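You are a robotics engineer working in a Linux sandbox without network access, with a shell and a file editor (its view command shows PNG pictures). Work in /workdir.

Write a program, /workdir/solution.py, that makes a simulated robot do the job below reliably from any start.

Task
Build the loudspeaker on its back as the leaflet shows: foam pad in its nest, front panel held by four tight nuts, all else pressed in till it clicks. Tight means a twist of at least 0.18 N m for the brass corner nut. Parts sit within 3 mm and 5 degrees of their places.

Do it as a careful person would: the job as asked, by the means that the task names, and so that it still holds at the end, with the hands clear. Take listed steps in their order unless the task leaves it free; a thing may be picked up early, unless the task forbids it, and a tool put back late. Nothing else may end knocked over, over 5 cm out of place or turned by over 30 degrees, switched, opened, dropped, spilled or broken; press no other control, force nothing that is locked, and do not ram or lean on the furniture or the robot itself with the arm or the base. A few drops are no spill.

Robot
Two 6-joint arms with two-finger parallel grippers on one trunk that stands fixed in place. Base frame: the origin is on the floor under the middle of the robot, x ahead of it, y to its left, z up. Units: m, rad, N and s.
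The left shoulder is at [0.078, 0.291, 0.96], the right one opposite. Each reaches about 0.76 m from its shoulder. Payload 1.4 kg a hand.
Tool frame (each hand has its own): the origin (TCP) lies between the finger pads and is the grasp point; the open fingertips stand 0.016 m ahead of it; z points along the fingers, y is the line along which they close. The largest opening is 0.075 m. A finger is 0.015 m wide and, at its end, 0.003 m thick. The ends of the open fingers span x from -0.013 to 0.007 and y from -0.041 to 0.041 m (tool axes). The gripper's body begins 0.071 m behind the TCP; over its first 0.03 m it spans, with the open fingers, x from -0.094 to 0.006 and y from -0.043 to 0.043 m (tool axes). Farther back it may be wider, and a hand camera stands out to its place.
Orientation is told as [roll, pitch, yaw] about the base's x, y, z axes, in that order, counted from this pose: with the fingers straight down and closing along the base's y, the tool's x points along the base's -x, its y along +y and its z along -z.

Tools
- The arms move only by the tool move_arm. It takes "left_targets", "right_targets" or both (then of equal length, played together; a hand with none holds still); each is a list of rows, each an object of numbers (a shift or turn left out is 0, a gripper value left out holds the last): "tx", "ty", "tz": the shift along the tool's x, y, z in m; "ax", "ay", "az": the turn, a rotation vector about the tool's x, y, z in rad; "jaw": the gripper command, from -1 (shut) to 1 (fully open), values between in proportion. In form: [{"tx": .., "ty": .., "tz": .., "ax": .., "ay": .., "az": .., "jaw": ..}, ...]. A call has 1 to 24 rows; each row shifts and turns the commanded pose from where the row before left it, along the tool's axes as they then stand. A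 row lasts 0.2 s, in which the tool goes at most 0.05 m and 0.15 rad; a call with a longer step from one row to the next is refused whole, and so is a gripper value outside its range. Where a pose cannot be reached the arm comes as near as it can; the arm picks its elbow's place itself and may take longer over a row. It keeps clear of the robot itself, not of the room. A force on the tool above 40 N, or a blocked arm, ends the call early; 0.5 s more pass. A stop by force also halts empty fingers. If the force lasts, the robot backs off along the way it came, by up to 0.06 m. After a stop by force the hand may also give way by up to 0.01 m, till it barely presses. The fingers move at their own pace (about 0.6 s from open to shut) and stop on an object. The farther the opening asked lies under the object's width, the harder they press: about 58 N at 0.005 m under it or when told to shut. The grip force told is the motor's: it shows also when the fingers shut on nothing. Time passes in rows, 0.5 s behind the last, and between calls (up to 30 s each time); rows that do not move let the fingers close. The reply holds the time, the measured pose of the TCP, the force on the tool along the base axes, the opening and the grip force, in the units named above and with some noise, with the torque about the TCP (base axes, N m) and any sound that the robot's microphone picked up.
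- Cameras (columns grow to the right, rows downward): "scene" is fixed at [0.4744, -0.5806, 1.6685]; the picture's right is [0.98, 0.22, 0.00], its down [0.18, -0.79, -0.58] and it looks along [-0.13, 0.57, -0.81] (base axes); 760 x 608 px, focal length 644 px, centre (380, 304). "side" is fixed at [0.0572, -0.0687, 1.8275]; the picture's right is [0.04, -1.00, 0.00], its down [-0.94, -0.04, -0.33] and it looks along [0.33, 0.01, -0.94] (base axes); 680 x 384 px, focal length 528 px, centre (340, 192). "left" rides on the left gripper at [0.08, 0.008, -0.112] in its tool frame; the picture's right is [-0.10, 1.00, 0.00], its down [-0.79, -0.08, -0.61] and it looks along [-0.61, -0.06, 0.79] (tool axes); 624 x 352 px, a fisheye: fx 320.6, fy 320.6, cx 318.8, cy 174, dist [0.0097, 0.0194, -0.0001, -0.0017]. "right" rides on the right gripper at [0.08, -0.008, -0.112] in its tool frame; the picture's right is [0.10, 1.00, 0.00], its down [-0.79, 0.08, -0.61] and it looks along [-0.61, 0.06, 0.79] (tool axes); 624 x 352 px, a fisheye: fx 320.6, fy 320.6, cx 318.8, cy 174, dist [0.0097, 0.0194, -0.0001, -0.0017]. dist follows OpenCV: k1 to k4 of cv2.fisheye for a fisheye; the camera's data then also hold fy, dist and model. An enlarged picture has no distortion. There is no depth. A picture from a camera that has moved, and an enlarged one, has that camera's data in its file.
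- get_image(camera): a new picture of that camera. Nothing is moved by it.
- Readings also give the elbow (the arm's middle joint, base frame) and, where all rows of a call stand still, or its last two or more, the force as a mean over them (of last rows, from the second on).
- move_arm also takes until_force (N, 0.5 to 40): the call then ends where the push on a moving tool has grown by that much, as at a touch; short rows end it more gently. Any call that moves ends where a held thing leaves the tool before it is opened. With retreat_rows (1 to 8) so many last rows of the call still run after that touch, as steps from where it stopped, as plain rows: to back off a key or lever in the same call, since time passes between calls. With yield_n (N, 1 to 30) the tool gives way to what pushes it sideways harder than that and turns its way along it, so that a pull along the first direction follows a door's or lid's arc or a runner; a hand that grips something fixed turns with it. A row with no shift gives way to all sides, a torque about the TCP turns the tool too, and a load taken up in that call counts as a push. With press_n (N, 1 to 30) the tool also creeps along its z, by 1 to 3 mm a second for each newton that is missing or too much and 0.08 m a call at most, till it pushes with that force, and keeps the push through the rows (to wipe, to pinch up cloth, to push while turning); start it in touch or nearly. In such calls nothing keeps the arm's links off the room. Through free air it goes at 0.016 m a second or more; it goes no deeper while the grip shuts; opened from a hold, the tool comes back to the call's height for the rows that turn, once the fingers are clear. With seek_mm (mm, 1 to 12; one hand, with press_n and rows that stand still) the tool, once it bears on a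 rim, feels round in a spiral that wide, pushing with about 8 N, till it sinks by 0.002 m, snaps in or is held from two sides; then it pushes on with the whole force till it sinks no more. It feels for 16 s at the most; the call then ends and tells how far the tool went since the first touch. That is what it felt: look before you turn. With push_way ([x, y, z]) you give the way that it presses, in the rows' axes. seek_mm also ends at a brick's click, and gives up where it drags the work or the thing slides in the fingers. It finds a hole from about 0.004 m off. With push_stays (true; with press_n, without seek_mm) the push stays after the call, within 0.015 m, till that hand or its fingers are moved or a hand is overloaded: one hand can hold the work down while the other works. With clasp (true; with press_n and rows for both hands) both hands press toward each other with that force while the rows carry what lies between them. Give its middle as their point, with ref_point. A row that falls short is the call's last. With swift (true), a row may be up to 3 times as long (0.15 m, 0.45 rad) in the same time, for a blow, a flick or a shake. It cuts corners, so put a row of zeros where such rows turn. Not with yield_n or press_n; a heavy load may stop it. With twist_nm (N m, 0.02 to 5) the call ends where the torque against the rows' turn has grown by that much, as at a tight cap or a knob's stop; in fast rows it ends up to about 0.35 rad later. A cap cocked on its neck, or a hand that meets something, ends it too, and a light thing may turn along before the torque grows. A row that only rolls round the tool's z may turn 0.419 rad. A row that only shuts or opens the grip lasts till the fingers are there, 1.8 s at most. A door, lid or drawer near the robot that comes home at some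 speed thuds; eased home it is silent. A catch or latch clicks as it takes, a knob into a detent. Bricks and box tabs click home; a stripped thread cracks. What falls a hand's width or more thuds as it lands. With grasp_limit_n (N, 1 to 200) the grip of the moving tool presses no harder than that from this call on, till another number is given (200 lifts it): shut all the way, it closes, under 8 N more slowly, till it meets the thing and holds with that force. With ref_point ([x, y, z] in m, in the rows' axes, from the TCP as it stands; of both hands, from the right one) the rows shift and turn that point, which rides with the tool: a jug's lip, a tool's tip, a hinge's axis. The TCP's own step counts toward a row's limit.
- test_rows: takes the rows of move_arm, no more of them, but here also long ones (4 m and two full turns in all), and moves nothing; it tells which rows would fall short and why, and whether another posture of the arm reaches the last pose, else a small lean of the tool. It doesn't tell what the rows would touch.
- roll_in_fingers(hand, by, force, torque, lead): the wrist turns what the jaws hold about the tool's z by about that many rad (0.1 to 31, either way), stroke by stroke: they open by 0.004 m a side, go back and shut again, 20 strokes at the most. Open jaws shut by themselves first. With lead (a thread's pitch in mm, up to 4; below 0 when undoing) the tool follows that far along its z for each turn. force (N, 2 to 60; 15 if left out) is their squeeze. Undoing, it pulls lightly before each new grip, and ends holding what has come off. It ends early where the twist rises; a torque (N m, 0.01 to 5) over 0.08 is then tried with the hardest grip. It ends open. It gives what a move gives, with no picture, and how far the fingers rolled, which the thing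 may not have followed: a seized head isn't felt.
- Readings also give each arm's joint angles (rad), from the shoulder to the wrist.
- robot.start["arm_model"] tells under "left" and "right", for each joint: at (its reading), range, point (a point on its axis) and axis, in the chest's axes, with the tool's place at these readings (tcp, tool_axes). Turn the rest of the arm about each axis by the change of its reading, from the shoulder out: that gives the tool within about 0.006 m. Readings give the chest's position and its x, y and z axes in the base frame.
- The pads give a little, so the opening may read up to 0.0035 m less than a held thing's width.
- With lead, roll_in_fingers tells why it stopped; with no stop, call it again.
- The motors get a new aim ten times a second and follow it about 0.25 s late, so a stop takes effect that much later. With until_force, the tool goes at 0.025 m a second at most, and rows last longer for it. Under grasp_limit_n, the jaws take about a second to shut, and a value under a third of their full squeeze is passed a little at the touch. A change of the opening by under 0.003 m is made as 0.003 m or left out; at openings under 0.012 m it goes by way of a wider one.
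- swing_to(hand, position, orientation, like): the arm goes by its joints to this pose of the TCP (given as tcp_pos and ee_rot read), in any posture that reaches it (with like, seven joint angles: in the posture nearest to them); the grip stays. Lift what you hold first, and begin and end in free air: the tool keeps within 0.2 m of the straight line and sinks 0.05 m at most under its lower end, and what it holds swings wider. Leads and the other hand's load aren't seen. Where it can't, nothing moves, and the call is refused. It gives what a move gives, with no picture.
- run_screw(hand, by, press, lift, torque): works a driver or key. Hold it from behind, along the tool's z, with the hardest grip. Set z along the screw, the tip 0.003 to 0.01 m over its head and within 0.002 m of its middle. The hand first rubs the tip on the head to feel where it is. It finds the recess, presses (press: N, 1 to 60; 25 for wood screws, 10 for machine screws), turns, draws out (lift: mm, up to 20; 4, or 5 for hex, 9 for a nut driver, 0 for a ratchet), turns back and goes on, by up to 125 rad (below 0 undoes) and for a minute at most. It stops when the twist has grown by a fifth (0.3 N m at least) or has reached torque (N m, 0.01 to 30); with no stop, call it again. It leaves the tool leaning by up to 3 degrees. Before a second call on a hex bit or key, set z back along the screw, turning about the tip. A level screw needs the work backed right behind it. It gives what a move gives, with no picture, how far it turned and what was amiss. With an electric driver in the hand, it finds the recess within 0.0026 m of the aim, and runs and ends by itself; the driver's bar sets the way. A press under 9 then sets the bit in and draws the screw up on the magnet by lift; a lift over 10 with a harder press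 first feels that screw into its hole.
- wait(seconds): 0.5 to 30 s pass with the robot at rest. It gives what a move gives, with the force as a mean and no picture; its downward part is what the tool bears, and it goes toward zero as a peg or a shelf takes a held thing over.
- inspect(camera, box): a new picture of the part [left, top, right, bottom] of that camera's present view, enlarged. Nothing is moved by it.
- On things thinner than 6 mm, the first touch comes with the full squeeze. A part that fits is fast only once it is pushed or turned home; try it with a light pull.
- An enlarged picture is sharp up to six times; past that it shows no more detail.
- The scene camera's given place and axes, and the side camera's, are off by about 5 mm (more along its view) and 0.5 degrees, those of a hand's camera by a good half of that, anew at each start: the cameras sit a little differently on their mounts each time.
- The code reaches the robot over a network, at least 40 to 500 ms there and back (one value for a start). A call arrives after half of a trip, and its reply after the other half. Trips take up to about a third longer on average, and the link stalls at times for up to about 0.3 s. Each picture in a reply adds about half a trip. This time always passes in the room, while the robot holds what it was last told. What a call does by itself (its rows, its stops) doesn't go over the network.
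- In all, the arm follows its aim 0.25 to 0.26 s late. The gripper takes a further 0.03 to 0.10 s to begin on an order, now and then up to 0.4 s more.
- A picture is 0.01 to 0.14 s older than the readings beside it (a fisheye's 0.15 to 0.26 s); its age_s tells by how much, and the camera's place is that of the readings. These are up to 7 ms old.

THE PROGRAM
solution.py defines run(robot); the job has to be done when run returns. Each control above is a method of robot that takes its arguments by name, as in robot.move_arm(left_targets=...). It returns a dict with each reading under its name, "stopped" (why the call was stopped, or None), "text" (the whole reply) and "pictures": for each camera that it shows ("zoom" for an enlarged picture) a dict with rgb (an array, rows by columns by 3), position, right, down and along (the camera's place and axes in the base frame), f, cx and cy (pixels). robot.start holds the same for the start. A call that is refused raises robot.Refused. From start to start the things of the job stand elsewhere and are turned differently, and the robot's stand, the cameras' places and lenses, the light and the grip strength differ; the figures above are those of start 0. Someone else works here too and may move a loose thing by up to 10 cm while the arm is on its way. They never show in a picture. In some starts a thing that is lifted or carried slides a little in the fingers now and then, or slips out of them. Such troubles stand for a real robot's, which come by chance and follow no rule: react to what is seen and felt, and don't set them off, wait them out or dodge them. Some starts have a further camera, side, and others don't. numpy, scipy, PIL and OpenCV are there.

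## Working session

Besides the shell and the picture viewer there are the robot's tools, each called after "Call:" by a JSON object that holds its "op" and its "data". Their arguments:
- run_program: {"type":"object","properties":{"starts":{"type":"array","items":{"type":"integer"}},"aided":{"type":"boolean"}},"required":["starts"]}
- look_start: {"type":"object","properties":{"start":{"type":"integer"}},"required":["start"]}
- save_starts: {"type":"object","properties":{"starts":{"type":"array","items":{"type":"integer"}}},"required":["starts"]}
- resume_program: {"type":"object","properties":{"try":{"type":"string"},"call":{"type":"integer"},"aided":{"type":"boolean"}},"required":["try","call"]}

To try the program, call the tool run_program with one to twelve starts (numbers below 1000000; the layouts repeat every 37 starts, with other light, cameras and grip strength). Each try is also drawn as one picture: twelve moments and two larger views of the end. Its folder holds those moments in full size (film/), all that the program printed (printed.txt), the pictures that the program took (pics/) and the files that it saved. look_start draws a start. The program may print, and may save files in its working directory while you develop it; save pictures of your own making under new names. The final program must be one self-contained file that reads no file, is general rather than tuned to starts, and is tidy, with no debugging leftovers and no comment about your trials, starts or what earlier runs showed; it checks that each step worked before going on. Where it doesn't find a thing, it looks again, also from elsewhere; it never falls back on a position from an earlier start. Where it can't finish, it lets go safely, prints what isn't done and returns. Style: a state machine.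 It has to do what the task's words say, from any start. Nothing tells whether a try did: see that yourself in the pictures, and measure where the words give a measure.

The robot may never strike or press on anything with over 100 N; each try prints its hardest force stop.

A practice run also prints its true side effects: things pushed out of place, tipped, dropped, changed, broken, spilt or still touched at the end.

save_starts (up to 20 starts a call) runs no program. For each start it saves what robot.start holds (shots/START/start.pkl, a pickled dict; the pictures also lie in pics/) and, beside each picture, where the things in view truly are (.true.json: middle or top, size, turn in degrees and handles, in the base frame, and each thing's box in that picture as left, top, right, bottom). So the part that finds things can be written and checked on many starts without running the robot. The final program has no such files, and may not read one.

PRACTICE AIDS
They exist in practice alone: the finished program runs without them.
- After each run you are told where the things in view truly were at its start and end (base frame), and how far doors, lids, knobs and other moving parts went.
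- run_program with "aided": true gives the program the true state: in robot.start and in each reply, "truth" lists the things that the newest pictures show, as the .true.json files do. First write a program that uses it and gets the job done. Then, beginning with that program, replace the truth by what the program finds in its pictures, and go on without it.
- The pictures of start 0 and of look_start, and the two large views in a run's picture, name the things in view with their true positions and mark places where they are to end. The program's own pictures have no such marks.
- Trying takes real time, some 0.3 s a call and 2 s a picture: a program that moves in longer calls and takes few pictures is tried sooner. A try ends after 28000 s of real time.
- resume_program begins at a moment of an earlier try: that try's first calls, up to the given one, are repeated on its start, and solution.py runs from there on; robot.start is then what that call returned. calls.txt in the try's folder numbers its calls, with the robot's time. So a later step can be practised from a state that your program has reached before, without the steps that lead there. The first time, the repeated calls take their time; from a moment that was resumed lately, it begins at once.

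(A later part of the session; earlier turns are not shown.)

View /workdir/view/m.png

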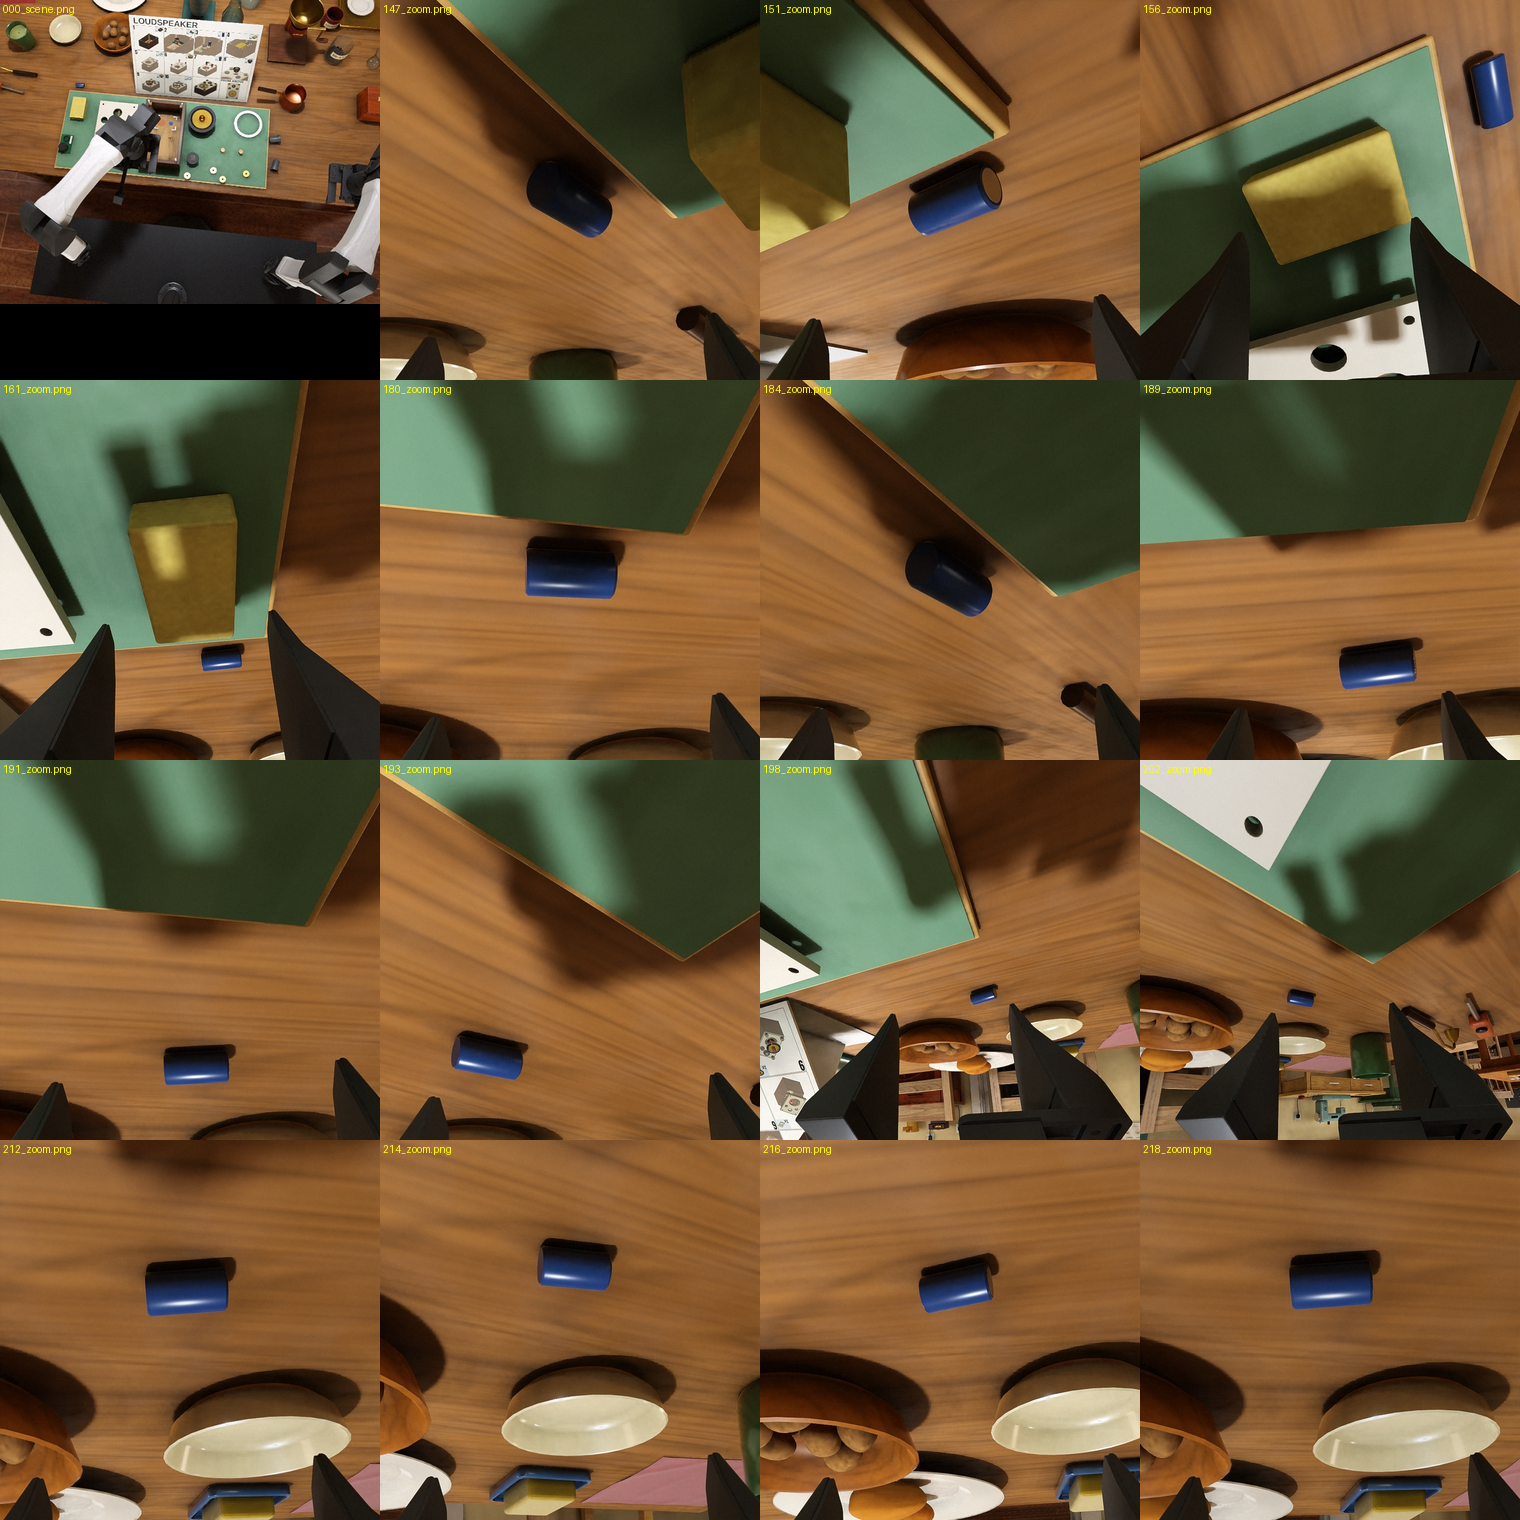

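```bash
cd /workdir && cat src/60_plan.py
```

```text
# ---------------------------------------------------------------- planning

SPARE_OPENINGS, ASKEW = ((0.022, 0), (0.011, 0.6), (0.004, 5)), np.array([0, 7, -7, 14, -14]) * DEG
REGRASP_COST, PICK_LIFT = 4.0, 0.042
Stand = namedtuple("Stand", "T opening")
Move = namedtuple("Move", "cost arm G width pick place")
Stroke = namedtuple("Stroke", "arm seat lean bank first middle last drift", defaults=(0, 0, 0, np.zeros((3, 3))))


def awkwardness(arm, relief, poses, opening, lift, floor=0.0015):
    """What it costs to have the hand at each pose: infinite where it cannot be, or cannot come straight down."""
    cost = np.full(len(poses), np.inf)
    allowed = poses[:, 2, 2] < -0.45
    for T in arm.barred:
        allowed &= ((np.linalg.norm((poses - T)[:, :3, 3], axis=1) > 0.05)
                    | (np.linalg.norm((poses - T)[:, :3, :3], axis=(1, 2)) > 0.5))
    index = np.flatnonzero(allowed)
    if len(index):
        room = np.minimum(*(arm.calibration.rough_joints(shift(0, 0, up) @ poses[index])[1] for up in (0, lift)))
        index, room = index[room > 0.04], room[room > 0.04]
    if len(index):
        clear, above = relief.clearance(poses[index], hand_points(opening))
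        lean = np.arccos(np.minimum(-poses[index, 2, 2], 1))
        blind = relief.clearance(poses[index], np.linspace(arm.eye, FINGERTIP, 20)[6:-3])[0] < 0.002
        cost[index] = np.where((clear > 0.0018) & (above > floor),
                               (0.005 / np.maximum(clear, 1e-4)) ** 2 + 0.1 / room + (lean / 0.6) ** 2 + 5 * blind, np.inf)
    return cost


def stands(arm, relief, kind, grasps, T, lift, askew=(0,)):
    """For each grasp of a part at T: the least cost, with the hand's pose and opening at that cost.

    The hand may stand askew to the part by one of these angles; the pads then turn the part as they shut.
    """
    pads = T @ kind.spins()[None] @ grasps.G[:, None] @ shift(PAD)
    poses = np.hstack([pose(turn(Z * angle) @ pads[..., :3, :3], pads[..., :3, 3]) for angle in askew]) @ shift(-PAD)
    cost, opening = np.full(poses.shape[:2], np.inf), np.zeros(poses.shape[:2])
    skew = np.hypot(poses[..., 2, 1], np.repeat(askew, pads.shape[1]))
    for width in np.unique(grasps.width):
        for spare, extra in SPARE_OPENINGS[:3 if relief.leeway else 2]:
            rows = (grasps.width == width)[:, None] & (skew < 0.4) & (cost > 1.5)
            wide = min(width + spare, MAX_OPENING)
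            now = awkwardness(arm, relief, poses[rows], wide, lift) + extra + (skew[rows] / 0.3) ** 2
            opening[rows] = np.where(now < cost[rows], wide, opening[rows])
            cost[rows] = np.minimum(now, cost[rows])
    best = np.arange(len(cost)), cost.argmin(1)
    return cost[best], poses[best], opening[best]


def route(arm, relief, goal, points):
    """Three legs of joint aims that lead to the goal: up, across and down, as low as is safe."""
    ends = arm.q, goal
    heights = [arm.calibration.true(q, STILL)[2, 3] for q in ends]
    for level in np.arange(min(heights), 1.14, 0.015):
        rises = [max(level - z, 0) for z in heights]
        tops = [arm.lifted(q, rise) for q, rise in zip(ends, rises)]
        line = np.linspace(*tops, 3 + int(np.abs(tops[1] - tops[0]).max() / 0.04))
        poses = np.array([arm.calibration.true(q, STILL) for q in line]) @ arm.grip_frame
        clear, above = relief.clearance(poses, points)
        far = np.linalg.norm(poses[-1, :3, 3] - poses[0, :3, 3]) + 0.1 * np.abs(tops[1] - tops[0]).max()
        if clear.min() > np.clip(0.25 * far, 0.004, 0.018) and above.min() > np.clip(0.6 * far, 0.004, 0.07):
            up, down = ([arm.lifted(q, rise * part) for part in (0, 0.25, 0.5, 0.75, 1)] if rise else []
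                        for q, rise in zip(ends, rises))
            return up[1:], [tops[1]], down[-2::-1]
    raise Trouble("no free way for the hand")


def viewpoint(scene, arms, point, far=1.0, facing=None):
    """An arm and a pose from which its camera shows a point well; with `facing`, from about that side."""
    R = leaning(*(grid(range(0, 360, 15), range(-10, 46, 9))[:, :2].T * DEG))
    poses = np.vstack([pose(R, point - R @ np.array(place) * far * MM)
                       for place in ((0, 0, 55), (15, 0, 80), (30, 0, 115), (30, 0, 160))])
    relief, blockers, options = scene.relief(), [scene.cabinet.part, scene.panel.part, scene.trunk], []
    for arm in arms:
        eyes = poses[:, :3, :3] @ arm.eye + poses[:, :3, 3]
        towards = unit(eyes - point)
        cost = (awkwardness(arm, relief, poses, MAX_OPENING, 0, 0.048) + 25 * np.linalg.norm(eyes - point, axis=1)
                + np.linalg.norm(arm.chain.base - point) + (-4 * towards[:, 2] if facing is None else -9 * towards @ facing))
        index = np.flatnonzero(np.isfinite(cost))
        index = index[relief.clearance(poses[index], hand_points(MAX_OPENING))[0] > 0.012]
        for i in index[np.argsort(cost[index])][:150]:
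            hidden = 1 - clear_of(eyes[i], point + 0.018 * around(6), [], blockers).mean()
            options.append((cost[i] + 12 * hidden, arm, poses[i]))
    if not options:
        raise NoWay("no place to look from")
    return min(options, key=lambda option: option[0])[1:]


def free_spots(scene, relief, arms, kind):
    """Level places with room to set a part down, a few handy ones for each arm and for both."""
    spots = moved(scene.board, grid(range(-130, 131, 10), range(-440, 451, 10)) * MM)
    spots[:, 2] = scene.ground(spots, scene.cabinet.kind)
    rings = np.vstack([r * around(12) for r in np.arange(0, 0.075, 0.008)])
    points = spots[:, None] + rings
    level = (np.abs(relief.height(points, 1) - spots[:, 2:]) < 0.002) & (points[..., 0] > scene.board[0, 3] - 0.155)
    free = np.where(level, 0.08, np.linalg.norm(rings, axis=1)).min(1)
    roomy = free > np.abs(kind.corners[:, :2]).max(0).min() + 0.008
    spots, free = spots[roomy], free[roomy]
    reach = np.array([np.linalg.norm((spots - arm.chain.base)[:, :2], axis=1) for arm in arms])
    chosen = []
    for worth in [free - 0.4 * np.abs(r - 0.33) for r in reach for _ in range(2)] + [0.5 * free - reach.max(0)] * 3:
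        for other in chosen:
            worth = np.where(np.linalg.norm(spots - other, axis=1) < 0.04, -np.inf, worth)
        if len(worth) and np.isfinite(worth.max()):
            chosen.append(spots[worth.argmax()])
    return chosen + [moved(scene.panel.T, np.array([40, 0, FACE - RIM]) * MM)] * (kind.name in ("crossover", "foam"))


def restings(scene, relief, kind, spots, tilts):
    """The poses in which a part has room on the spots, upright or with one of the tilts."""
    yaws = spin(np.arange(8) * 45 * DEG)
    poses = list(yaws[:8 // kind.turns] if kind.turns else yaws[:1])
    for tilt in tilts:
        T = pose(turn(tilt)) @ shift(-kind.middle)
        poses += list(yaws @ shift(-Z * moved(T, kind.corners)[:, 2].min()) @ T)
    placed = [(shift(spot) @ T, moved(T, kind.skin) + spot, spot[2]) for spot in spots for T in poses]
    return [T for T, skin, z in placed if relief.height(skin, 3).max() < z + 0.002 < scene.ground(skin, kind).min() + 0.004]


def plan_move(scene, arms, thing, seat):
    """The first move of the cheapest way to bring a part to its seat, and whether that move ends there.

    The part is set down in between if need be. Without a seat it is only put out of the way; after a fall, set upright.
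    The more often no way has been found, the less room the hand asks for where it takes the part.
    """
    kind, relief, crowded = thing.kind, scene.relief(thing), scene.relief()
    grasps, tilts = kind.grasps, [Y * kind.lying] * bool(kind.lying)
    if kind.tumbles and tilt_of(thing.T) > 50 * DEG:
        nearly_upright = 20 * DEG * np.unique(np.sign(kind.tumbles), axis=0)
        grasps, tilts, seat, crowded = kind.righting, [*kind.tumbles, *nearly_upright], None, scene.relief(thing)

    def table(T, up=PICK_LIFT, relief=relief, askew=(0,)):
        return [stands(arm, relief, kind, grasps, T, up, askew) for arm in arms]

    def best(a, b):
        options = []
        for arm, here, there in zip(arms, a, b):
            cost = here[0] + there[0] + grasps.cost
            g = cost.argmin()
            options.append(Move(cost[g], arm, grasps.G[g], grasps.width[g],
                                Stand(here[1][g], here[2][g]), Stand(there[1][g], there[2][g])))
        return min(options, key=lambda move: move.cost)

    crowded.leeway = np.clip(0.001 * (thing.failures - 1), 0, 0.003)
    start = table(thing.T, relief=crowded, askew=ASKEW if thing.failures and kind.lying else (0,))
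    total, first, final = np.inf, None, True
    if seat is not None:
        goal = table(shift(0, 0, kind.short) @ seat, kind.entry - kind.short + kind.hover)
        first = best(start, goal)
        total = first.cost
    if total > 3 * REGRASP_COST:
        places = restings(scene, relief, kind, free_spots(scene, crowded if seat is None else relief, arms, kind), tilts)
        places = [T for T in places if np.abs(moved(T, kind.axes) - moved(thing.T, kind.axes)).max() > 0.012]
        upright = [T for T in places if T[2, 2] > 0.9]
        stops = [table(T) for T in upright]
        onward = [REGRASP_COST + (8 * tilt_of(T) if seat is None else best(stop, goal).cost) for T, stop in zip(upright, stops)]
        for attempt in range(4):
            for stop, rest in zip(stops, onward):
                move = best(start, stop)
                if move.cost + rest < total:
                    total, first, final = move.cost + rest, move, False
            if total < (5 + 2 * attempt) * REGRASP_COST or attempt == 3:
                break
            between = stops + [table(T) for T in places if attempt == 1 and T[2, 2] < 0.9]
            onward = [min([best(stop, later).cost + rest + REGRASP_COST if later is not stop else rest
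                           for later, rest in zip(stops, onward)], default=np.inf) for stop in between]
            stops = between
    if not np.isfinite(total):
        raise NoWay(f"no way to take the {kind.name} to its place")
    return first, final


def pinched(thing, G, hand):
    """The pose that a part takes when the pads shut on it at the grasp G: square between them, and in their middle."""
    T, across = thing.T, hand[:3, 1]
    if thing.kind.turns:
        own = min((T @ thing.kind.spins() @ G), key=lambda grasp: np.linalg.norm(gap(grasp, hand)[3:]))
    else:
        own = T @ spin(np.arctan2(*(T[:3, :3].T @ across)[1::-1]) - np.pi / 2) @ G
    angle = wrap(heading_of(hand, 0) - heading_of(own, 0))
    return shift(own[:3, 3] + across * (across @ (hand - own)[:3, 3])) @ spin(angle) @ shift(-own[:3, 3]) @ T


def plan_press(scene, arms, thing):
    """An arm and the pose in which its fingertips stand on a part to press it home."""
    kind = thing.kind
    heading, lean = grid(range(0, 360, 10), range(0, 51, 5))[:, :2].T * DEG
    R, points = leaning(heading, lean), moved(thing.T, kind.press.point) + kind.press.ahead * leaning(heading, np.pi / 2)[..., 2]
    poses, relief = pose(R, points - R @ FINGERTIP), scene.relief(thing)
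    costs = [awkwardness(arm, relief, poses, kind.press.opening, 0.02) for arm in arms]
    arm, cost = min(zip(arms, costs), key=lambda option: option[1].min())
    if not np.isfinite(cost.min()):
        raise Trouble(f"no way to press the {kind.name}")
    return arm, poses[cost.argmin()]


def berth(scene, arms):
    """The place for the cabinet from which its far studs are in easy reach."""
    studs = moved(scene.board, np.c_[STUDS, np.zeros(4)] * MM)
    reach = np.min([np.linalg.norm((studs - arm.chain.base)[:, :2], axis=1) for arm in arms], 0).max()
    return moved(scene.board, -X * np.clip(reach - 0.515, 0, 0.08))


def in_the_way(scene, move):
    """The loose parts that the cabinet would run into on a move along its length."""
    swept = inv(shift(move / 2) @ scene.cabinet.T)
    half = np.array([0.112 + np.linalg.norm(move) / 2, 0.069])
    skins = {thing: moved(swept @ thing.T, thing.kind.skin) for thing in scene.things if not thing.seated}
    return [thing for thing, skin in skins.items() if skin[:, 2].min() < 0.005 and (np.abs(skin[:, :2]) < half).all(1).any()]


def plan_slide(scene, arms, move):
    """An arm, its stand astride the cabinet's near end, and the gap that the fingers leave there on each side."""
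    x, z, width = (-94.5, FACE - 10, 31) if scene.panel.seated else (-104.7, RIM - 12, 10.4)
    grasps, cabinet, options = pinches([(x, 0, z)], (90, -90), range(-30, 31, 5), width), scene.cabinet, []
    for arm in arms:
        cost, poses, openings = stands(arm, scene.relief(), cabinet.kind, grasps, cabinet.T, PICK_LIFT)
        cost += awkwardness(arm, scene.relief(*scene.assembly), shift(move) @ poses, openings.max(), PICK_LIFT) + grasps.cost
        options.append((cost.min(), arm, Stand(poses[cost.argmin()], openings[cost.argmin()])))
    cost, arm, stand = min(options, key=lambda option: option[0])
    if not np.isfinite(cost):
        raise NoWay("no way to slide the cabinet")
    return arm, stand, (stand.opening - width * MM) / 2


NUT_OPENING = 0.05


def drift_at(stroke, heading):
    """How much farther off the hand sees the nut at a heading than at the stroke's first."""
    return np.stack([np.interp(heading, (stroke.last, stroke.middle, stroke.first), axis) for axis in stroke.drift.T], -1)


def on_nut(stroke, base, heading):
    """The hand's pose at a nut whose underside has its middle at `base`."""
    R = leaning(heading, stroke.lean, stroke.bank)
    pad = np.array([np.interp(stroke.lean, (0, 0.7), (0, 1.5)), 0, 11]) * MM
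    tips = FINGERTIP - pad + np.outer((1, -1), Y) * 0.014
    return pose(R, base + drift_at(stroke, heading) + Z * (0.003 - (R[..., 2, :] @ tips.T).min()) - R @ pad)


def nut_arc(stroke, base, first, last, hop=0.0):
    """Poses of the hand round a nut, one for each row, rising by `hop` in between."""
    parts = np.linspace(0, 1, 2 + int(abs(last - first) / np.interp(stroke.lean, (0, 0.6), (14 * DEG, 10 * DEG))))
    return shift(np.outer(hop * np.sin(np.pi * parts), Z)) @ on_nut(stroke, base, first + (last - first) * parts)


def plan_stroke(scene, arms, nut, seat):
    """The arm, the slant of the hand and the range of headings that turn a nut farthest at one go."""
    relief, options = scene.relief(nut), []
    for arm in arms:
        towards = seat[:3, 3] - arm.chain.base
        headings = np.arctan2(towards[1], towards[0]) + np.arange(150, -151, -5) * DEG
        for lean, bank, _ in grid(range(0, 46, 5), (0, -10, 10)):
            stroke = Stroke(arm, seat[:3, 3], lean * DEG, bank * DEG)
            poses = on_nut(stroke, seat[:3, 3], headings)
            fine = np.isfinite(awkwardness(arm, relief, poses, NUT_OPENING, 0.015, 0))
            fine &= arm.calibration.rough_joints(poses)[1] > 0.1
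            bounds = np.flatnonzero(np.diff(np.r_[0, fine, 0])).reshape(-1, 2)
            for first, end in bounds:
                span = min(headings[first] - headings[end - 1], 210 * DEG)
                middle = (headings[first] + headings[end - 1]) / 2
                options.append((span * (1 - lean / 130 - abs(bank) / 30),
                                stroke._replace(first=middle + span / 2, middle=middle, last=middle - span / 2)))
    worth, stroke = max(options, key=lambda option: option[0], default=(0, None))
    if worth < 10 * DEG:
        raise Trouble("no way to turn the nut")
    return stroke
```

```bash
cd /workdir && cat src/30_models.py; sed -n 1,60p dev/t23.py
```

```text
# ---------------------------------------------------------------- the things of the job (mm)

CORNERS = [(1, 1), (1, -1), (-1, -1), (-1, 1)]
BOARD_THICKNESS, FLOOR, RIM, FACE, STUD_TOP = 10.5, 10.0, 84.0, 93.0, 104.4
STUDS = [(97 * i, 57 * j) for i, j in CORNERS]
HOLES = [(-36, 0, 43), (70, 0, 16.5), (37, 44, 12.4), (37, -44, 12.4)]
BOARD_HALF, PANEL_REST = (150, 380), (0, 178, 14)


def board_shape():
    """The work board with its pegs and the rails under the panel; the origin is on its top."""
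    s = Shape().rect((-146.7, -377), (146.7, 377), 0)
    for y in (-215, -270):
        s.cylinder(-28, y, 7, 0, 16)
    for x, half in ((-82, 62), (16, 62), (102, 32)):
        s.box((x - 5, PANEL_REST[1] - half, 0), (x + 5, PANEL_REST[1] + half, PANEL_REST[2]))
    return s.box((-82, PANEL_REST[1] - 4, 0), (102, PANEL_REST[1] + 4, 10))


def leaflet_shape():
    """What the hands keep off behind the board, where the leaflet leans back with other things beside it."""
    s = Shape().box((270, -900, 0), (600, 900, 95)).box((153, -900, 0), (600, -305, 95))
    for x in range(153, 260, 15):
        s.box((x, -325, 0), (600, 160, 1.9 * (x - 135)))
    return s.box((270, -900, 0), (600, 160, 275))


def trunk_shape():
    s = Shape().box((-90, -430, 800), (165, 430, 860), "tb")
    for y in (-300, 300):
        s.cylinder(60, y, 58, 860, 1050)
    return s


def cabinet_shape():
    s = Shape()
    s.rect((-109.8, -70), (109.8, 70), RIM).rect((-109.8, -70), (109.8, 70), 0).rect((-99.6, -59.6), (99.6, 59.6), RIM)
    s.box((-110, -70, 0), (110, 70, FLOOR)).circle(52, 16, FLOOR, 14.1).circle(52, -19, FLOOR, 7.6)
    for i in (1, -1):
        s.box((-109.8, 59.6 * i, 0), (109.8, 70 * i, RIM)).box((99.6 * i, -70, 0), (109.8 * i, 70, RIM))
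    for i, j in CORNERS:
        s.line((109.8 * i, 70 * j, 0), (109.8 * i, 70 * j, RIM)).box((90 * i, 50 * j, 0), (100 * i, 60 * j, RIM))
        s.cylinder(97 * i, 57 * j, 2.8, RIM, STUD_TOP, "s")
        for grown in (0, 4):
            x, y, z = 52 + (22.8 + grown) * i, (35.7 + grown) * j, FLOOR + 6
            s.line((x, y, z), (x, 24.7 * j, z)).line((x, y, z), (52 + 11.8 * i, y, z))
    return s


def stud_shape():
    """The end of a stud that stands out of the panel."""
    return Shape().cylinder(0, 0, 2.8, 0, STUD_TOP - FACE - 0.9, "s").circle(0, 0, STUD_TOP - FACE, 1.9)


def panel_shape():
    holes = HOLES + [(x, y, 3.5) for x, y in STUDS]
    s = Shape().box((-110, -70, 0), (110, 70, FACE - RIM), "t", holes)
    for x, y, r in holes:
        s.circle(x, y, FACE - RIM, r)
        if r > 10:
            s.circle(x, y, 0, r)
    return s


def crossover_shape():
    s = Shape().box((-22, -35, 0), (22, 35, 3.7), "tsb").box((-20, -31.6, 3.7), (-14.1, -2.1, 8.5), "t")
    s.cylinder(0, 16, 14.1, 26, 28, "tb").cylinder(0, 16, 13.5, 5.7, 26, "s").cylinder(0, 16, 14.1, 3.7, 5.7)
    return s.cylinder(0, -19, 11, 3.7, 10, "tTs", 8.5)


def capacitor_shape():
    return Shape().cylinder(0, 0, 8, 1, 31, "s").cylinder(0, 0, 7, 0, 32, "tb").circle(0, 0, 32.25, 6.05)


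def foam_shape():
    return Shape().box((-40.2, -25, 2), (40.2, 25, 24.2), "tsb").box((-37, -22, 0), (37, 22, 26))


def nut_shape():
    return Shape().cylinder(0, 0, 11.2, 0, 11, "tsbT", 3.3)


def tube_shape():
    s = Shape().cylinder(0, 0, 10.9, 0, 1.5, "bB", 9.4).cylinder(0, 0, 12.05, 1.5, 30, "s", 9.5)
    return s.cylinder(0, 0, 15, 30, 39, "tsbT", 9.5)


def tweeter_shape():
    s = Shape().cylinder(0, 0, 15, 0, 16, "sb").cylinder(0, 0, 22, 16, 24.2, "tsb")
    return s.circle(0, 0, 25.4, 11).cylinder(0, 0, 7, 24.2, 31)


def woofer_shape():
    s = Shape().cylinder(0, 0, 25.7, 0, 14, "sb").cylinder(0, 0, 28, 14, 30).cylinder(0, 0, 40, 34, 41)
    s.cylinder(0, 0, 50, 41.3, 44.3, "tbT", 41).circle(0, 0, 42, 34.4)
    return s.cylinder(0, 0, 11, 41.3, 55, "s").cylinder(0, 0, 7, 55, 64)


def ring_shape():
    return Shape().cylinder(0, 0, 51, 0, 9, "tbTB", 42)


# A finger's cut at several depths: tool z, x of its slanting edge, thickness.
FINGER = np.array([(16, -7.5, 3), (2, -17, 5), (-11, -28, 7), (-25, -43, 12.5), (-38, -57, 18), (-48, -76, 24),
                   (-55, -97, 28), (-72, -97, 30)])


def finger_shape():
    """The outline of the open fingers as their own camera sees it, in tool axes."""
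    outline = np.array([(-39.3, 39.4, -22.3), (-23, 37.8, -7), (-12.8, 37.5, 5.2), (-6.2, 37.5, 13.4), (6.5, 37.5, 16),
                        (6.5, 40.5, 16), (7, 42.6, 2.1), (7.5, 44.5, -11.1), (7.5, 50.2, -25.4), (7.5, 55.9, -38.6)])
    s = Shape()
    for points in (outline, outline * [1, -1, 1]):
            s.line(a, b)
    return s


def hand_hulls(opening, spare):
    """Convex pieces that hold the fingers and the gripper's body, in tool axes, grown by `spare` mm."""
    pieces = [[(x, side * (opening * 500 + y), z + spare * (z > 15)) for z, back, thick in pair
               for x in (back - spare, 7.5 + spare) for y in (-spare, thick + spare)]
              for side in (1, -1) for pair in zip(FINGER, FINGER[1:])]
    pieces.append([(x, y, z) for x in (-97, 10) for y in (-48, 48) for z in (-68 + spare, -100)])
    return [np.array(piece) * MM for piece in pieces]


def strip(corners, half):
    """Points no farther apart than a cabinet wall is thick, on a strip along corners (x, z) that reaches to y = +-half."""
    line = np.vstack([np.linspace(a, b, 1 + int(np.hypot(*np.subtract(a, b)) / 11), endpoint=False)
                      for a, b in zip(corners, corners[1:])] + [corners[-1]])
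    return [(x, y, z) for x, z in line for y in np.linspace(-half, half, 2 + half // 7)]


def hand_points(opening):
    """Points all over the hand and its camera, closest together at the fingertips, in tool axes."""
    points = []
    for z in (16, 12, 7, 1, -6, -14, -23, -34, -46, -55):
        back, thick = (np.interp(-z, -FINGER[:, 0], FINGER[:, k]) for k in (1, 2))
        xs = np.linspace(back, 7, 3 + int(-back / 15))
        ys = (0, thick) if thick < 12 else (0, thick / 2, thick)
        points += [(x, side * (opening * 500 + y), z) for x in xs for y in ys for side in (1, -1)]
    points += strip([(-96, -103), (-96, -69), (10, -69), (10, -103)], 45) + strip([(15, -118), (56, -118)], 14)
    points += strip([(66, -117), (91, -100), (110, -126), (86, -145)], 24)
    points += [p + (-44, 0, z) for p in 42 * around(8) for z in (-135, -175, -215)]
    return np.array(points) * MM
from harness import *
import sys
ck=sorted(glob.glob('/workdir/runs/%s/ck*.pkl'%sys.argv[1]))[-1]
restore(ck,None); b=G.b; S=b.scene
name=sys.argv[2]; order=[n for n,_ in LEAFLET]; i=order.index(name)
S.things=[t for t in S.things if t.kind.name not in order[i:]]
seat=S.cabinet.T@Step(*LEAFLET[i]).seat
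t=Thing(S.kinds[name],np.eye(4)); S.add(t)
for spec in sys.argv[3:]:
    x,y,tilt,yaw=map(float,spec.split(','))
    t.T=S.dropped(t.kind,shift(moved(S.board,[x*MM,y*MM,0]))@spin(yaw*DEG)@pose(turn(Y*tilt*DEG))@shift(-t.kind.middle)); out=[]
    for t.failures in (0,4):
        c=time.process_time()
        try: mv,f=plan_move(S,b.bench.arms,t,seat); out.append('%.1f %s>%s %s %.0fs'%(mv.cost,hl(mv.pick.T),hl(mv.place.T),f,time.process_time()-c)); break
        except NoWay: out.append('NOWAY')
    print(spec,' | '.join(out),flush=True)
```

```bash
cd /workdir && cat src/50_scene.py; ls runs/056_start34/pics | grep png | sed -n 28,75p | tr '\n' ' '
```

```text
# ---------------------------------------------------------------- what stands where, and how to hold it

Grasps = namedtuple("Grasps", "G width cost")
Press = namedtuple("Press", "point opening ahead")
PAD_POINTS = [(-1, 6), (-1, 10), (2, 12), (-4, 12)]
PAD, FINGERTIP = np.array([0, 0, 10]) * MM, np.array([6.5, 0, 16]) * MM


def pinches(points, headings, leans, width, cost=0.0, lowest=-np.inf):
    """Tool poses that put a point of the pads on a point of the part; `lowest` bounds the fingertips from below."""
    rows = np.array([(*p, h, lean, *pad) for p in points for h in headings for lean in leans for pad in PAD_POINTS], float)
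    R = leaning(*(rows[:, 3:5].T * DEG))
    p = rows[:, :3] - np.einsum("nij,nj->ni", R[..., [0, 2]], rows[:, 5:])
    keep = (p[:, 2:] + R[:, 2, [0, 2]] @ np.array([(-6.5, 6.5), (14, 16)])).min(1) >= lowest
    return Grasps(pose(R, p * MM)[keep], np.full(keep.sum(), width * MM), cost + 0.06 * (rows[keep, 6] - 6))


def joined(*grasps):
    return Grasps(*(np.concatenate(column) for column in zip(*grasps)))


class Kind:
    """A sort of part. Lengths go in as mm.

    turns: it looks the same after 1/turns of a turn about its axis (0: after any turn)
    entry: how far above its seat it first meets it;  short: how far above its seat it is let go
    hover: from how much higher than its entry it is lined up
    lying: the tilt of its axis when it lies on its side, as it usually does
    tumbles: how else it may lie after a fall, as turns about its x and y;  righting: the grasps to set it upright then
    press: a point of its top, and with what opening and how far ahead of that point the fingertips press it home
    """

    def __init__(self, name, shape, turns, grasps=None, entry=0.0, short=0.0, lying=0.0, weight=0.0, grip=200.0,
                 clicks=True, press=None, hover=12, tumbles=(), righting=None):
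        self.name, self.shape, self.turns, self.grasps = name, shape, turns, grasps
        self.entry, self.short, self.hover, self.lying = entry * MM, short * MM, hover * MM, lying * DEG
        self.weight, self.grip, self.clicks, self.soft = weight, grip, clicks, grip < 10
        self.tumbles, self.righting = [np.array([x, y, 0]) * DEG for x, y in tumbles], righting or grasps
        self.press = press and Press(*(np.array(value) * MM for value in press))
        self.corners = shape.corners()
        self.middle = np.array([0, 0, self.corners[:, 2].max() / 2])
        self.axes = self.middle + 0.03 * np.array([Z, -Z] + [X, -X] * bool(turns))
        self.overturn = pose(turn(X * np.pi), 2 * self.middle)
        self.reach = np.linalg.norm(self.corners[:, :2], axis=1).max()
        self.size = np.linalg.norm(self.corners - self.middle, axis=1).max()
        self.zoom = "close" if self.size < 0.04 else "normal" if self.size < 0.1 else "wide"
        self.skin = np.vstack([self.corners] + [grid(*np.linspace(a[:2], b[:2], 9).T, a[2:])
                                                for solid, a, b, _ in shape.solids if solid == "box"])

    def spins(self):
        count = self.turns or 24
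        return spin(np.arange(count) * 2 * np.pi / count)


def make_kinds():
    leans, any_lean, all_round = range(-35, 56, 5), range(-135, 136, 5), range(-180, 180, 5)

    def on_axis(heights, width, leans=leans, **options):
        return pinches([(0, 0, z) for z in heights], (0,), leans, width, **options)

    def by_ends(length):
        grasps = on_axis((0,), length, (0,), cost=3.0)
        return [grasps._replace(G=pose(turn(X * angle * DEG), Z * length / 2 * MM) @ grasps.G) for angle in (90, -90)]

    web = np.degrees(np.arctan2(44, 73))
    panel = joined(
        pinches([(30, 0, 5)], (90, -90), leans, 46.5, lowest=-7),
        pinches([(-36, 56.5, 5), (-36, -56.5, 5)], (0, 180), leans, 27, 0.8, lowest=-7),
        pinches([(-94.5, 0, 5)], (90, -90), leans, 31, 3.0, lowest=-7),
        *(pinches([(13.6, 29.9 * j, 5)], (web * j + 90, web * j - 90), leans, 30, 0.4, lowest=-7) for j in (1, -1)))
    crossover = pinches([(0, 16, 21)], range(0, 360, 10), leans, 28, lowest=11)
    overturned = joined(pinches([(0, 16, 21)], range(0, 360, 90), range(-55, 76, 5), 28, lowest=11),
                        pinches([(0, 0, 2), (0, 16, 2)], (90, -90), all_round, 44, 1.0),
                        pinches([(0, 0, 2)], (0, 180), all_round, 70, 6.0))
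    foam = pinches([(x, 0, 17) for x in (-12, 0, 12)], (0, 180), leans, 50, lowest=8)
    capacitor = joined(on_axis((10, 16, 21, 26), 16, any_lean), *by_ends(32))
    tube = joined(on_axis((10, 16), 24, any_lean), on_axis((34,), 30, any_lean), *by_ends(39))
    knob = on_axis((51, 54), 22, lowest=45.5)
    magnet = on_axis((5,), 51.4, range(110, 286, 5), cost=2.0)
    ring = pinches([(0, 46.5 * j, z) for j in (1, -1) for z in (6.5, 8)], (0,), leans, 9, lowest=2)
    return {kind.name: kind for kind in (
        Kind("cabinet", cabinet_shape(), 1),
        Kind("crossover", crossover_shape(), 1, crossover, entry=6, weight=0.8, press=((0, 9, 28), 0, 0),
             tumbles=[(0, 108), (0, -108), (-101, 0), (147, 0), (180, 0)], righting=overturned),
        Kind("capacitor", capacitor_shape(), 0, capacitor, entry=6.3, lying=90, press=((0, 0, 32), 0, 0)),
        Kind("foam", foam_shape(), 2, foam, entry=7, grip=6, clicks=False),
        Kind("panel", panel_shape(), 1, panel, entry=STUD_TOP - RIM, weight=2.5, clicks=False, press=((25, 0, 9), 40, 0)),
        Kind("nut", nut_shape(), 0, on_axis((7, 9), 22.5, lowest=2), entry=STUD_TOP - FACE, short=6, weight=0.3, grip=30,
             clicks=False, hover=30, tumbles=[(0, 90)], righting=on_axis((5.5, 8), 22.5, any_lean)),
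        Kind("tube", tube_shape(), 0, tube, entry=30, short=12, lying=84.3, grip=30, press=((0, 0, 39), 21.5, 0)),
        Kind("tweeter", tweeter_shape(), 0, on_axis((21, 23), 44), entry=15, weight=1.0,
             press=((0, 0, 25), 32, 0), tumbles=[(0, 66), (0, 85), (0, 155), (0, 180)], righting=on_axis((20,), 44, all_round)),
        Kind("woofer", woofer_shape(), 0, knob, entry=7.3, weight=4.5, press=((0, 0, 65), 0, 0), hover=46,
             tumbles=[(0, 62)], righting=joined(knob, magnet)),
        Kind("ring", ring_shape(), 0, ring, entry=2, short=1, press=((0, 0, 9), 75, 21)))}


# The leaflet's steps in their order: a kind of part and its seat in the cabinet (mm).
LEAFLET = ([("crossover", (52, 0, FLOOR)), ("capacitor", (52, -19, 13.7)), ("foam", (-45, 0, FLOOR)), ("panel", (0, 0, RIM))]
           + [("nut", (*STUDS[i], FACE)) for i in (2, 0, 3, 1)] + [("tube", (37, y, 63)) for y in (-44, 44)]
           + [("tweeter", (70, 0, 78)), ("woofer", (-36, 0, 51.7)), ("ring", (-36, 0, 97.5))])


class Thing:
    """A part on the table. `seated`: it has gone into the cabinet; `up`: the evidence that its top end is truly its top."""

    def __init__(self, kind, T, seated=False):
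        self.kind, self.T, self.seated, self.up = kind, T, seated, 0.0
        self.failures = self.misses = self.relays = 0

    @property
    def part(self):
        return self.kind.shape, self.T

    @property
    def middle(self):
        return moved(self.T, self.kind.middle)

    def update(self, T):
        """Takes a new pose; of those that look the same, the one nearest to the old."""
        if self.kind.name == "capacitor" and T[:3, 2] @ self.T[:3, 2] < 0:
            T = T @ self.kind.overturn
        if self.kind.turns:
            self.T = max(T @ self.kind.spins(), key=lambda same: same[:3, 0] @ self.T[:3, 0])
        else:
            self.T = pose(swing(self.T[:3, 2], T[:3, 2]) @ self.T[:3, :3], T[:3, 3])

    def flip(self):
        self.T, self.up = self.T @ self.kind.overturn, -self.up


class Relief:
    """The heights of everything on the table, to tell how clear of it a hand is."""
    ORIGIN, SIZE, MARGINS, UNIT, THINNEST = np.array([0, -0.7]), (850, 1400), (0, 2, 4, 7, 12, 18), 1e-4, 0.01

    def __init__(self, board, parts):
        self.ground = np.full(self.SIZE, (board[2, 3] - BOARD_THICKNESS * MM) / self.UNIT, np.int16)
        self.stamp(self.ground, Shape().box((*BOARD_HALF, -10), (-BOARD_HALF[0], -BOARD_HALF[1], 0)), board)
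        self.layers, self.leeway = [np.zeros(self.SIZE, np.int16)], 0.0
        for shape, T in parts:
            self.stamp(self.layers[0], shape, T)
        for inner, outer in zip(self.MARGINS, self.MARGINS[1:]):
            disc = cv2.getStructuringElement(cv2.MORPH_ELLIPSE, (2 * (outer - inner) + 1,) * 2)
            self.layers.append(cv2.dilate(self.layers[-1], disc))

    def cells(self, points):
        return np.clip(((points[..., :2] - self.ORIGIN) / MM + 0.5).astype(int), 0, np.array(self.SIZE) - 1)

    def stamp(self, heights, shape, T):
        for corners, holes in shape.hulls():
            corners = moved(T, corners)
            middle = corners.mean(0)
            corners += (corners - middle) * [1, 1, 0] * max(self.THINNEST / np.ptp(corners[:, :2], axis=0).max() - 1, 0)
            cells = self.cells(corners)
            low, high = cells.min(0), cells.max(0) + 1
            mask = np.zeros(high - low, np.uint8)
            cv2.fillConvexPoly(mask, cv2.convexHull((cells - low)[:, ::-1].astype(np.int32)), 1)
            for x, y, r in holes if abs(T[2, 2]) > 0.99 else ():
                centre = self.cells(moved(T, [x, y, 0])) - low
                cv2.circle(mask, (int(centre[1]), int(centre[0])), int(r / MM), 0, -1)
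            patch, top = heights[low[0]:high[0], low[1]:high[1]], corners[:, 2].max()
            if abs(T[2, 2]) < 0.998:
                faces, places = ConvexHull(corners).equations, (np.argwhere(mask) + low) * MM + self.ORIGIN
                faces = faces[faces[:, 2] > 0.6]
                top = (-(places @ faces[:, :2].T + faces[:, 3]) / faces[:, 2]).min(1, initial=top)
            patch[mask > 0] = np.maximum(patch[mask > 0], top / self.UNIT)

    def height(self, points, layer=0):
        i, j = np.moveaxis(self.cells(np.asarray(points)), -1, 0)
        return np.maximum(self.ground[i, j], self.layers[layer][i, j]) * self.UNIT

    def clearance(self, poses, points):
        """For each pose: how far the points stay from the things, and how far above the table or board."""
        result = np.zeros((2, len(poses)))
        for first in range(0, len(poses), 200):
            some = poses[first:first + 200]
            world = points @ np.swapaxes(some[:, :3, :3], 1, 2) + some[:, None, :3, 3]
            index, z = self.cells(world) @ (self.SIZE[1], 1), world[..., 2]
            clear = np.max([np.minimum(z - layer.take(index) * self.UNIT, (margin + 0.5) * MM)
                            for margin, layer in zip(self.MARGINS, self.layers)], 0)
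            result[:, first:first + 200] = clear.min(1), (z - self.ground.take(index) * self.UNIT).min(1)
        return result + self.leeway


class Scene:
    def __init__(self, kinds, board):
        self.kinds, self.board, self.board_shape = kinds, board, board_shape()
        self.cabinet = Thing(kinds["cabinet"], board, seated=True)
        self.panel = Thing(kinds["panel"], board @ shift(np.array(PANEL_REST) * MM))
        self.things = [self.cabinet, self.panel]
        self.trunk, self.leaflet = (trunk_shape(), np.eye(4)), (leaflet_shape(), board)

    def loose(self, name):
        return [thing for thing in self.things if thing.kind.name == name and not thing.seated]

    def add(self, thing):
        if thing.kind is self.panel.kind:
            self.panel = thing
        self.things.append(thing)

    def in_wood(self, points, kind):
        """Whether a nut seen at these points would be a peg or a rail of the board, which look much like it."""
        height = Relief(self.board, [(self.board_shape, self.board)]).height(points, 1)
        return (height > np.maximum(points[..., 2] - 0.008, self.board[2, 3] + 0.005)) & (kind.name == "nut")

    def hemmed_in(self, thing):
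        """Whether a part lies between the cabinet's first place and the robot."""
        x, y, _ = moved(inv(self.board), thing.middle)
        return x < -0.11 and abs(y) < 0.13 and not self.aboard(thing)

    def aboard(self, thing):
        """Whether a loose part lies in the cabinet or on it."""
        return not thing.seated and (np.abs(moved(inv(self.cabinet.T), thing.middle)[:2]) < (0.11, 0.07)).all()

    def under(self, point, kind):
        """The place on the ground under a point."""
        return np.r_[point[:2], self.ground(point, kind)]

    @property
    def assembly(self):
        return [thing for thing in self.things if thing.seated]

    def move_assembly(self, T):
        """Sets the cabinet, with all that is in it, level on the board at about T."""
        move = shift(T[0, 3], T[1, 3], self.board[2, 3]) @ spin(yaw_of(T)) @ np.linalg.inv(self.cabinet.T)
        for thing in self.assembly:
            thing.T = move @ thing.T

    def parts(self, *without):
        return [thing.part for thing in self.things if thing not in without] + [(self.board_shape, self.board)]

    def relief(self, *without):
        return Relief(self.board, self.parts(*without) + [self.trunk, self.leaflet])

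    def ground(self, points, kind=None):
        """The height of the surface that a part would rest on at each point."""
        surfaces = [(self.board, BOARD_HALF, 0)]
        if kind is self.panel.kind:
            surfaces += [(self.board, BOARD_HALF, PANEL_REST[2]), (self.cabinet.T, (110, 70), RIM)]
        elif kind is not self.cabinet.kind:
            surfaces += [(self.cabinet.T, (110, 70), FLOOR), (self.panel.T, (110, 70), FACE - RIM)]
            surfaces += [(thing.T, (27, 40), 6) for thing in self.assembly if thing.kind.name == "crossover"]
        height = np.full(np.shape(points)[:-1], self.board[2, 3] - BOARD_THICKNESS * MM)
        for T, half, top in surfaces:
            over = (np.abs(moved(inv(T), points)[..., :2]) < np.array(half) * MM).all(-1)
            height = np.where(over, np.maximum(height, T[2, 3] + top * MM), height)
        return height

    def dropped(self, kind, T, tilted=False):
        """The part lowered till it rests on the ground under its middle third or, if tilted, under any corner."""
        corners, middle = moved(T, kind.corners), moved(T, kind.middle)
        ground = self.ground(corners, kind) if tilted else self.ground(middle + (corners - middle) / 3, kind).max()
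        return shift(0, 0, (ground - corners[:, 2]).max()) @ T
059_zoom.png 060_zoom.png 061_zoom.png 064_zoom.png 084_zoom.png 087_zoom.png 093_zoom.png 098_zoom.png 1002_zoom.png 1006_zoom.png 1013_zoom.png 1018_zoom.png 1019_zoom.png 1021_zoom.png 1022_zoom.png 1024_zoom.png 1027_zoom.png 1035_zoom.png 1036_zoom.png 1041_zoom.png 104_zoom.png 1052_zoom.png 1056_zoom.png 1062_zoom.png 1067_zoom.png 1068_zoom.png 1070_zoom.png 1071_zoom.png 1092_zoom.png 1109_zoom.png 110_zoom.png 1111_zoom.png 1115_zoom.png 1117_zoom.png 111_zoom.png 1121_zoom.png 1127_zoom.png 1128_zoom.png 1130_zoom.png 1131_zoom.png 113_zoom.png 1144_zoom.png 1146_zoom.png 114_zoom.png 1152_zoom.png 1158_zoom.png 1159_zoom.png 1161_zoom.png 
```

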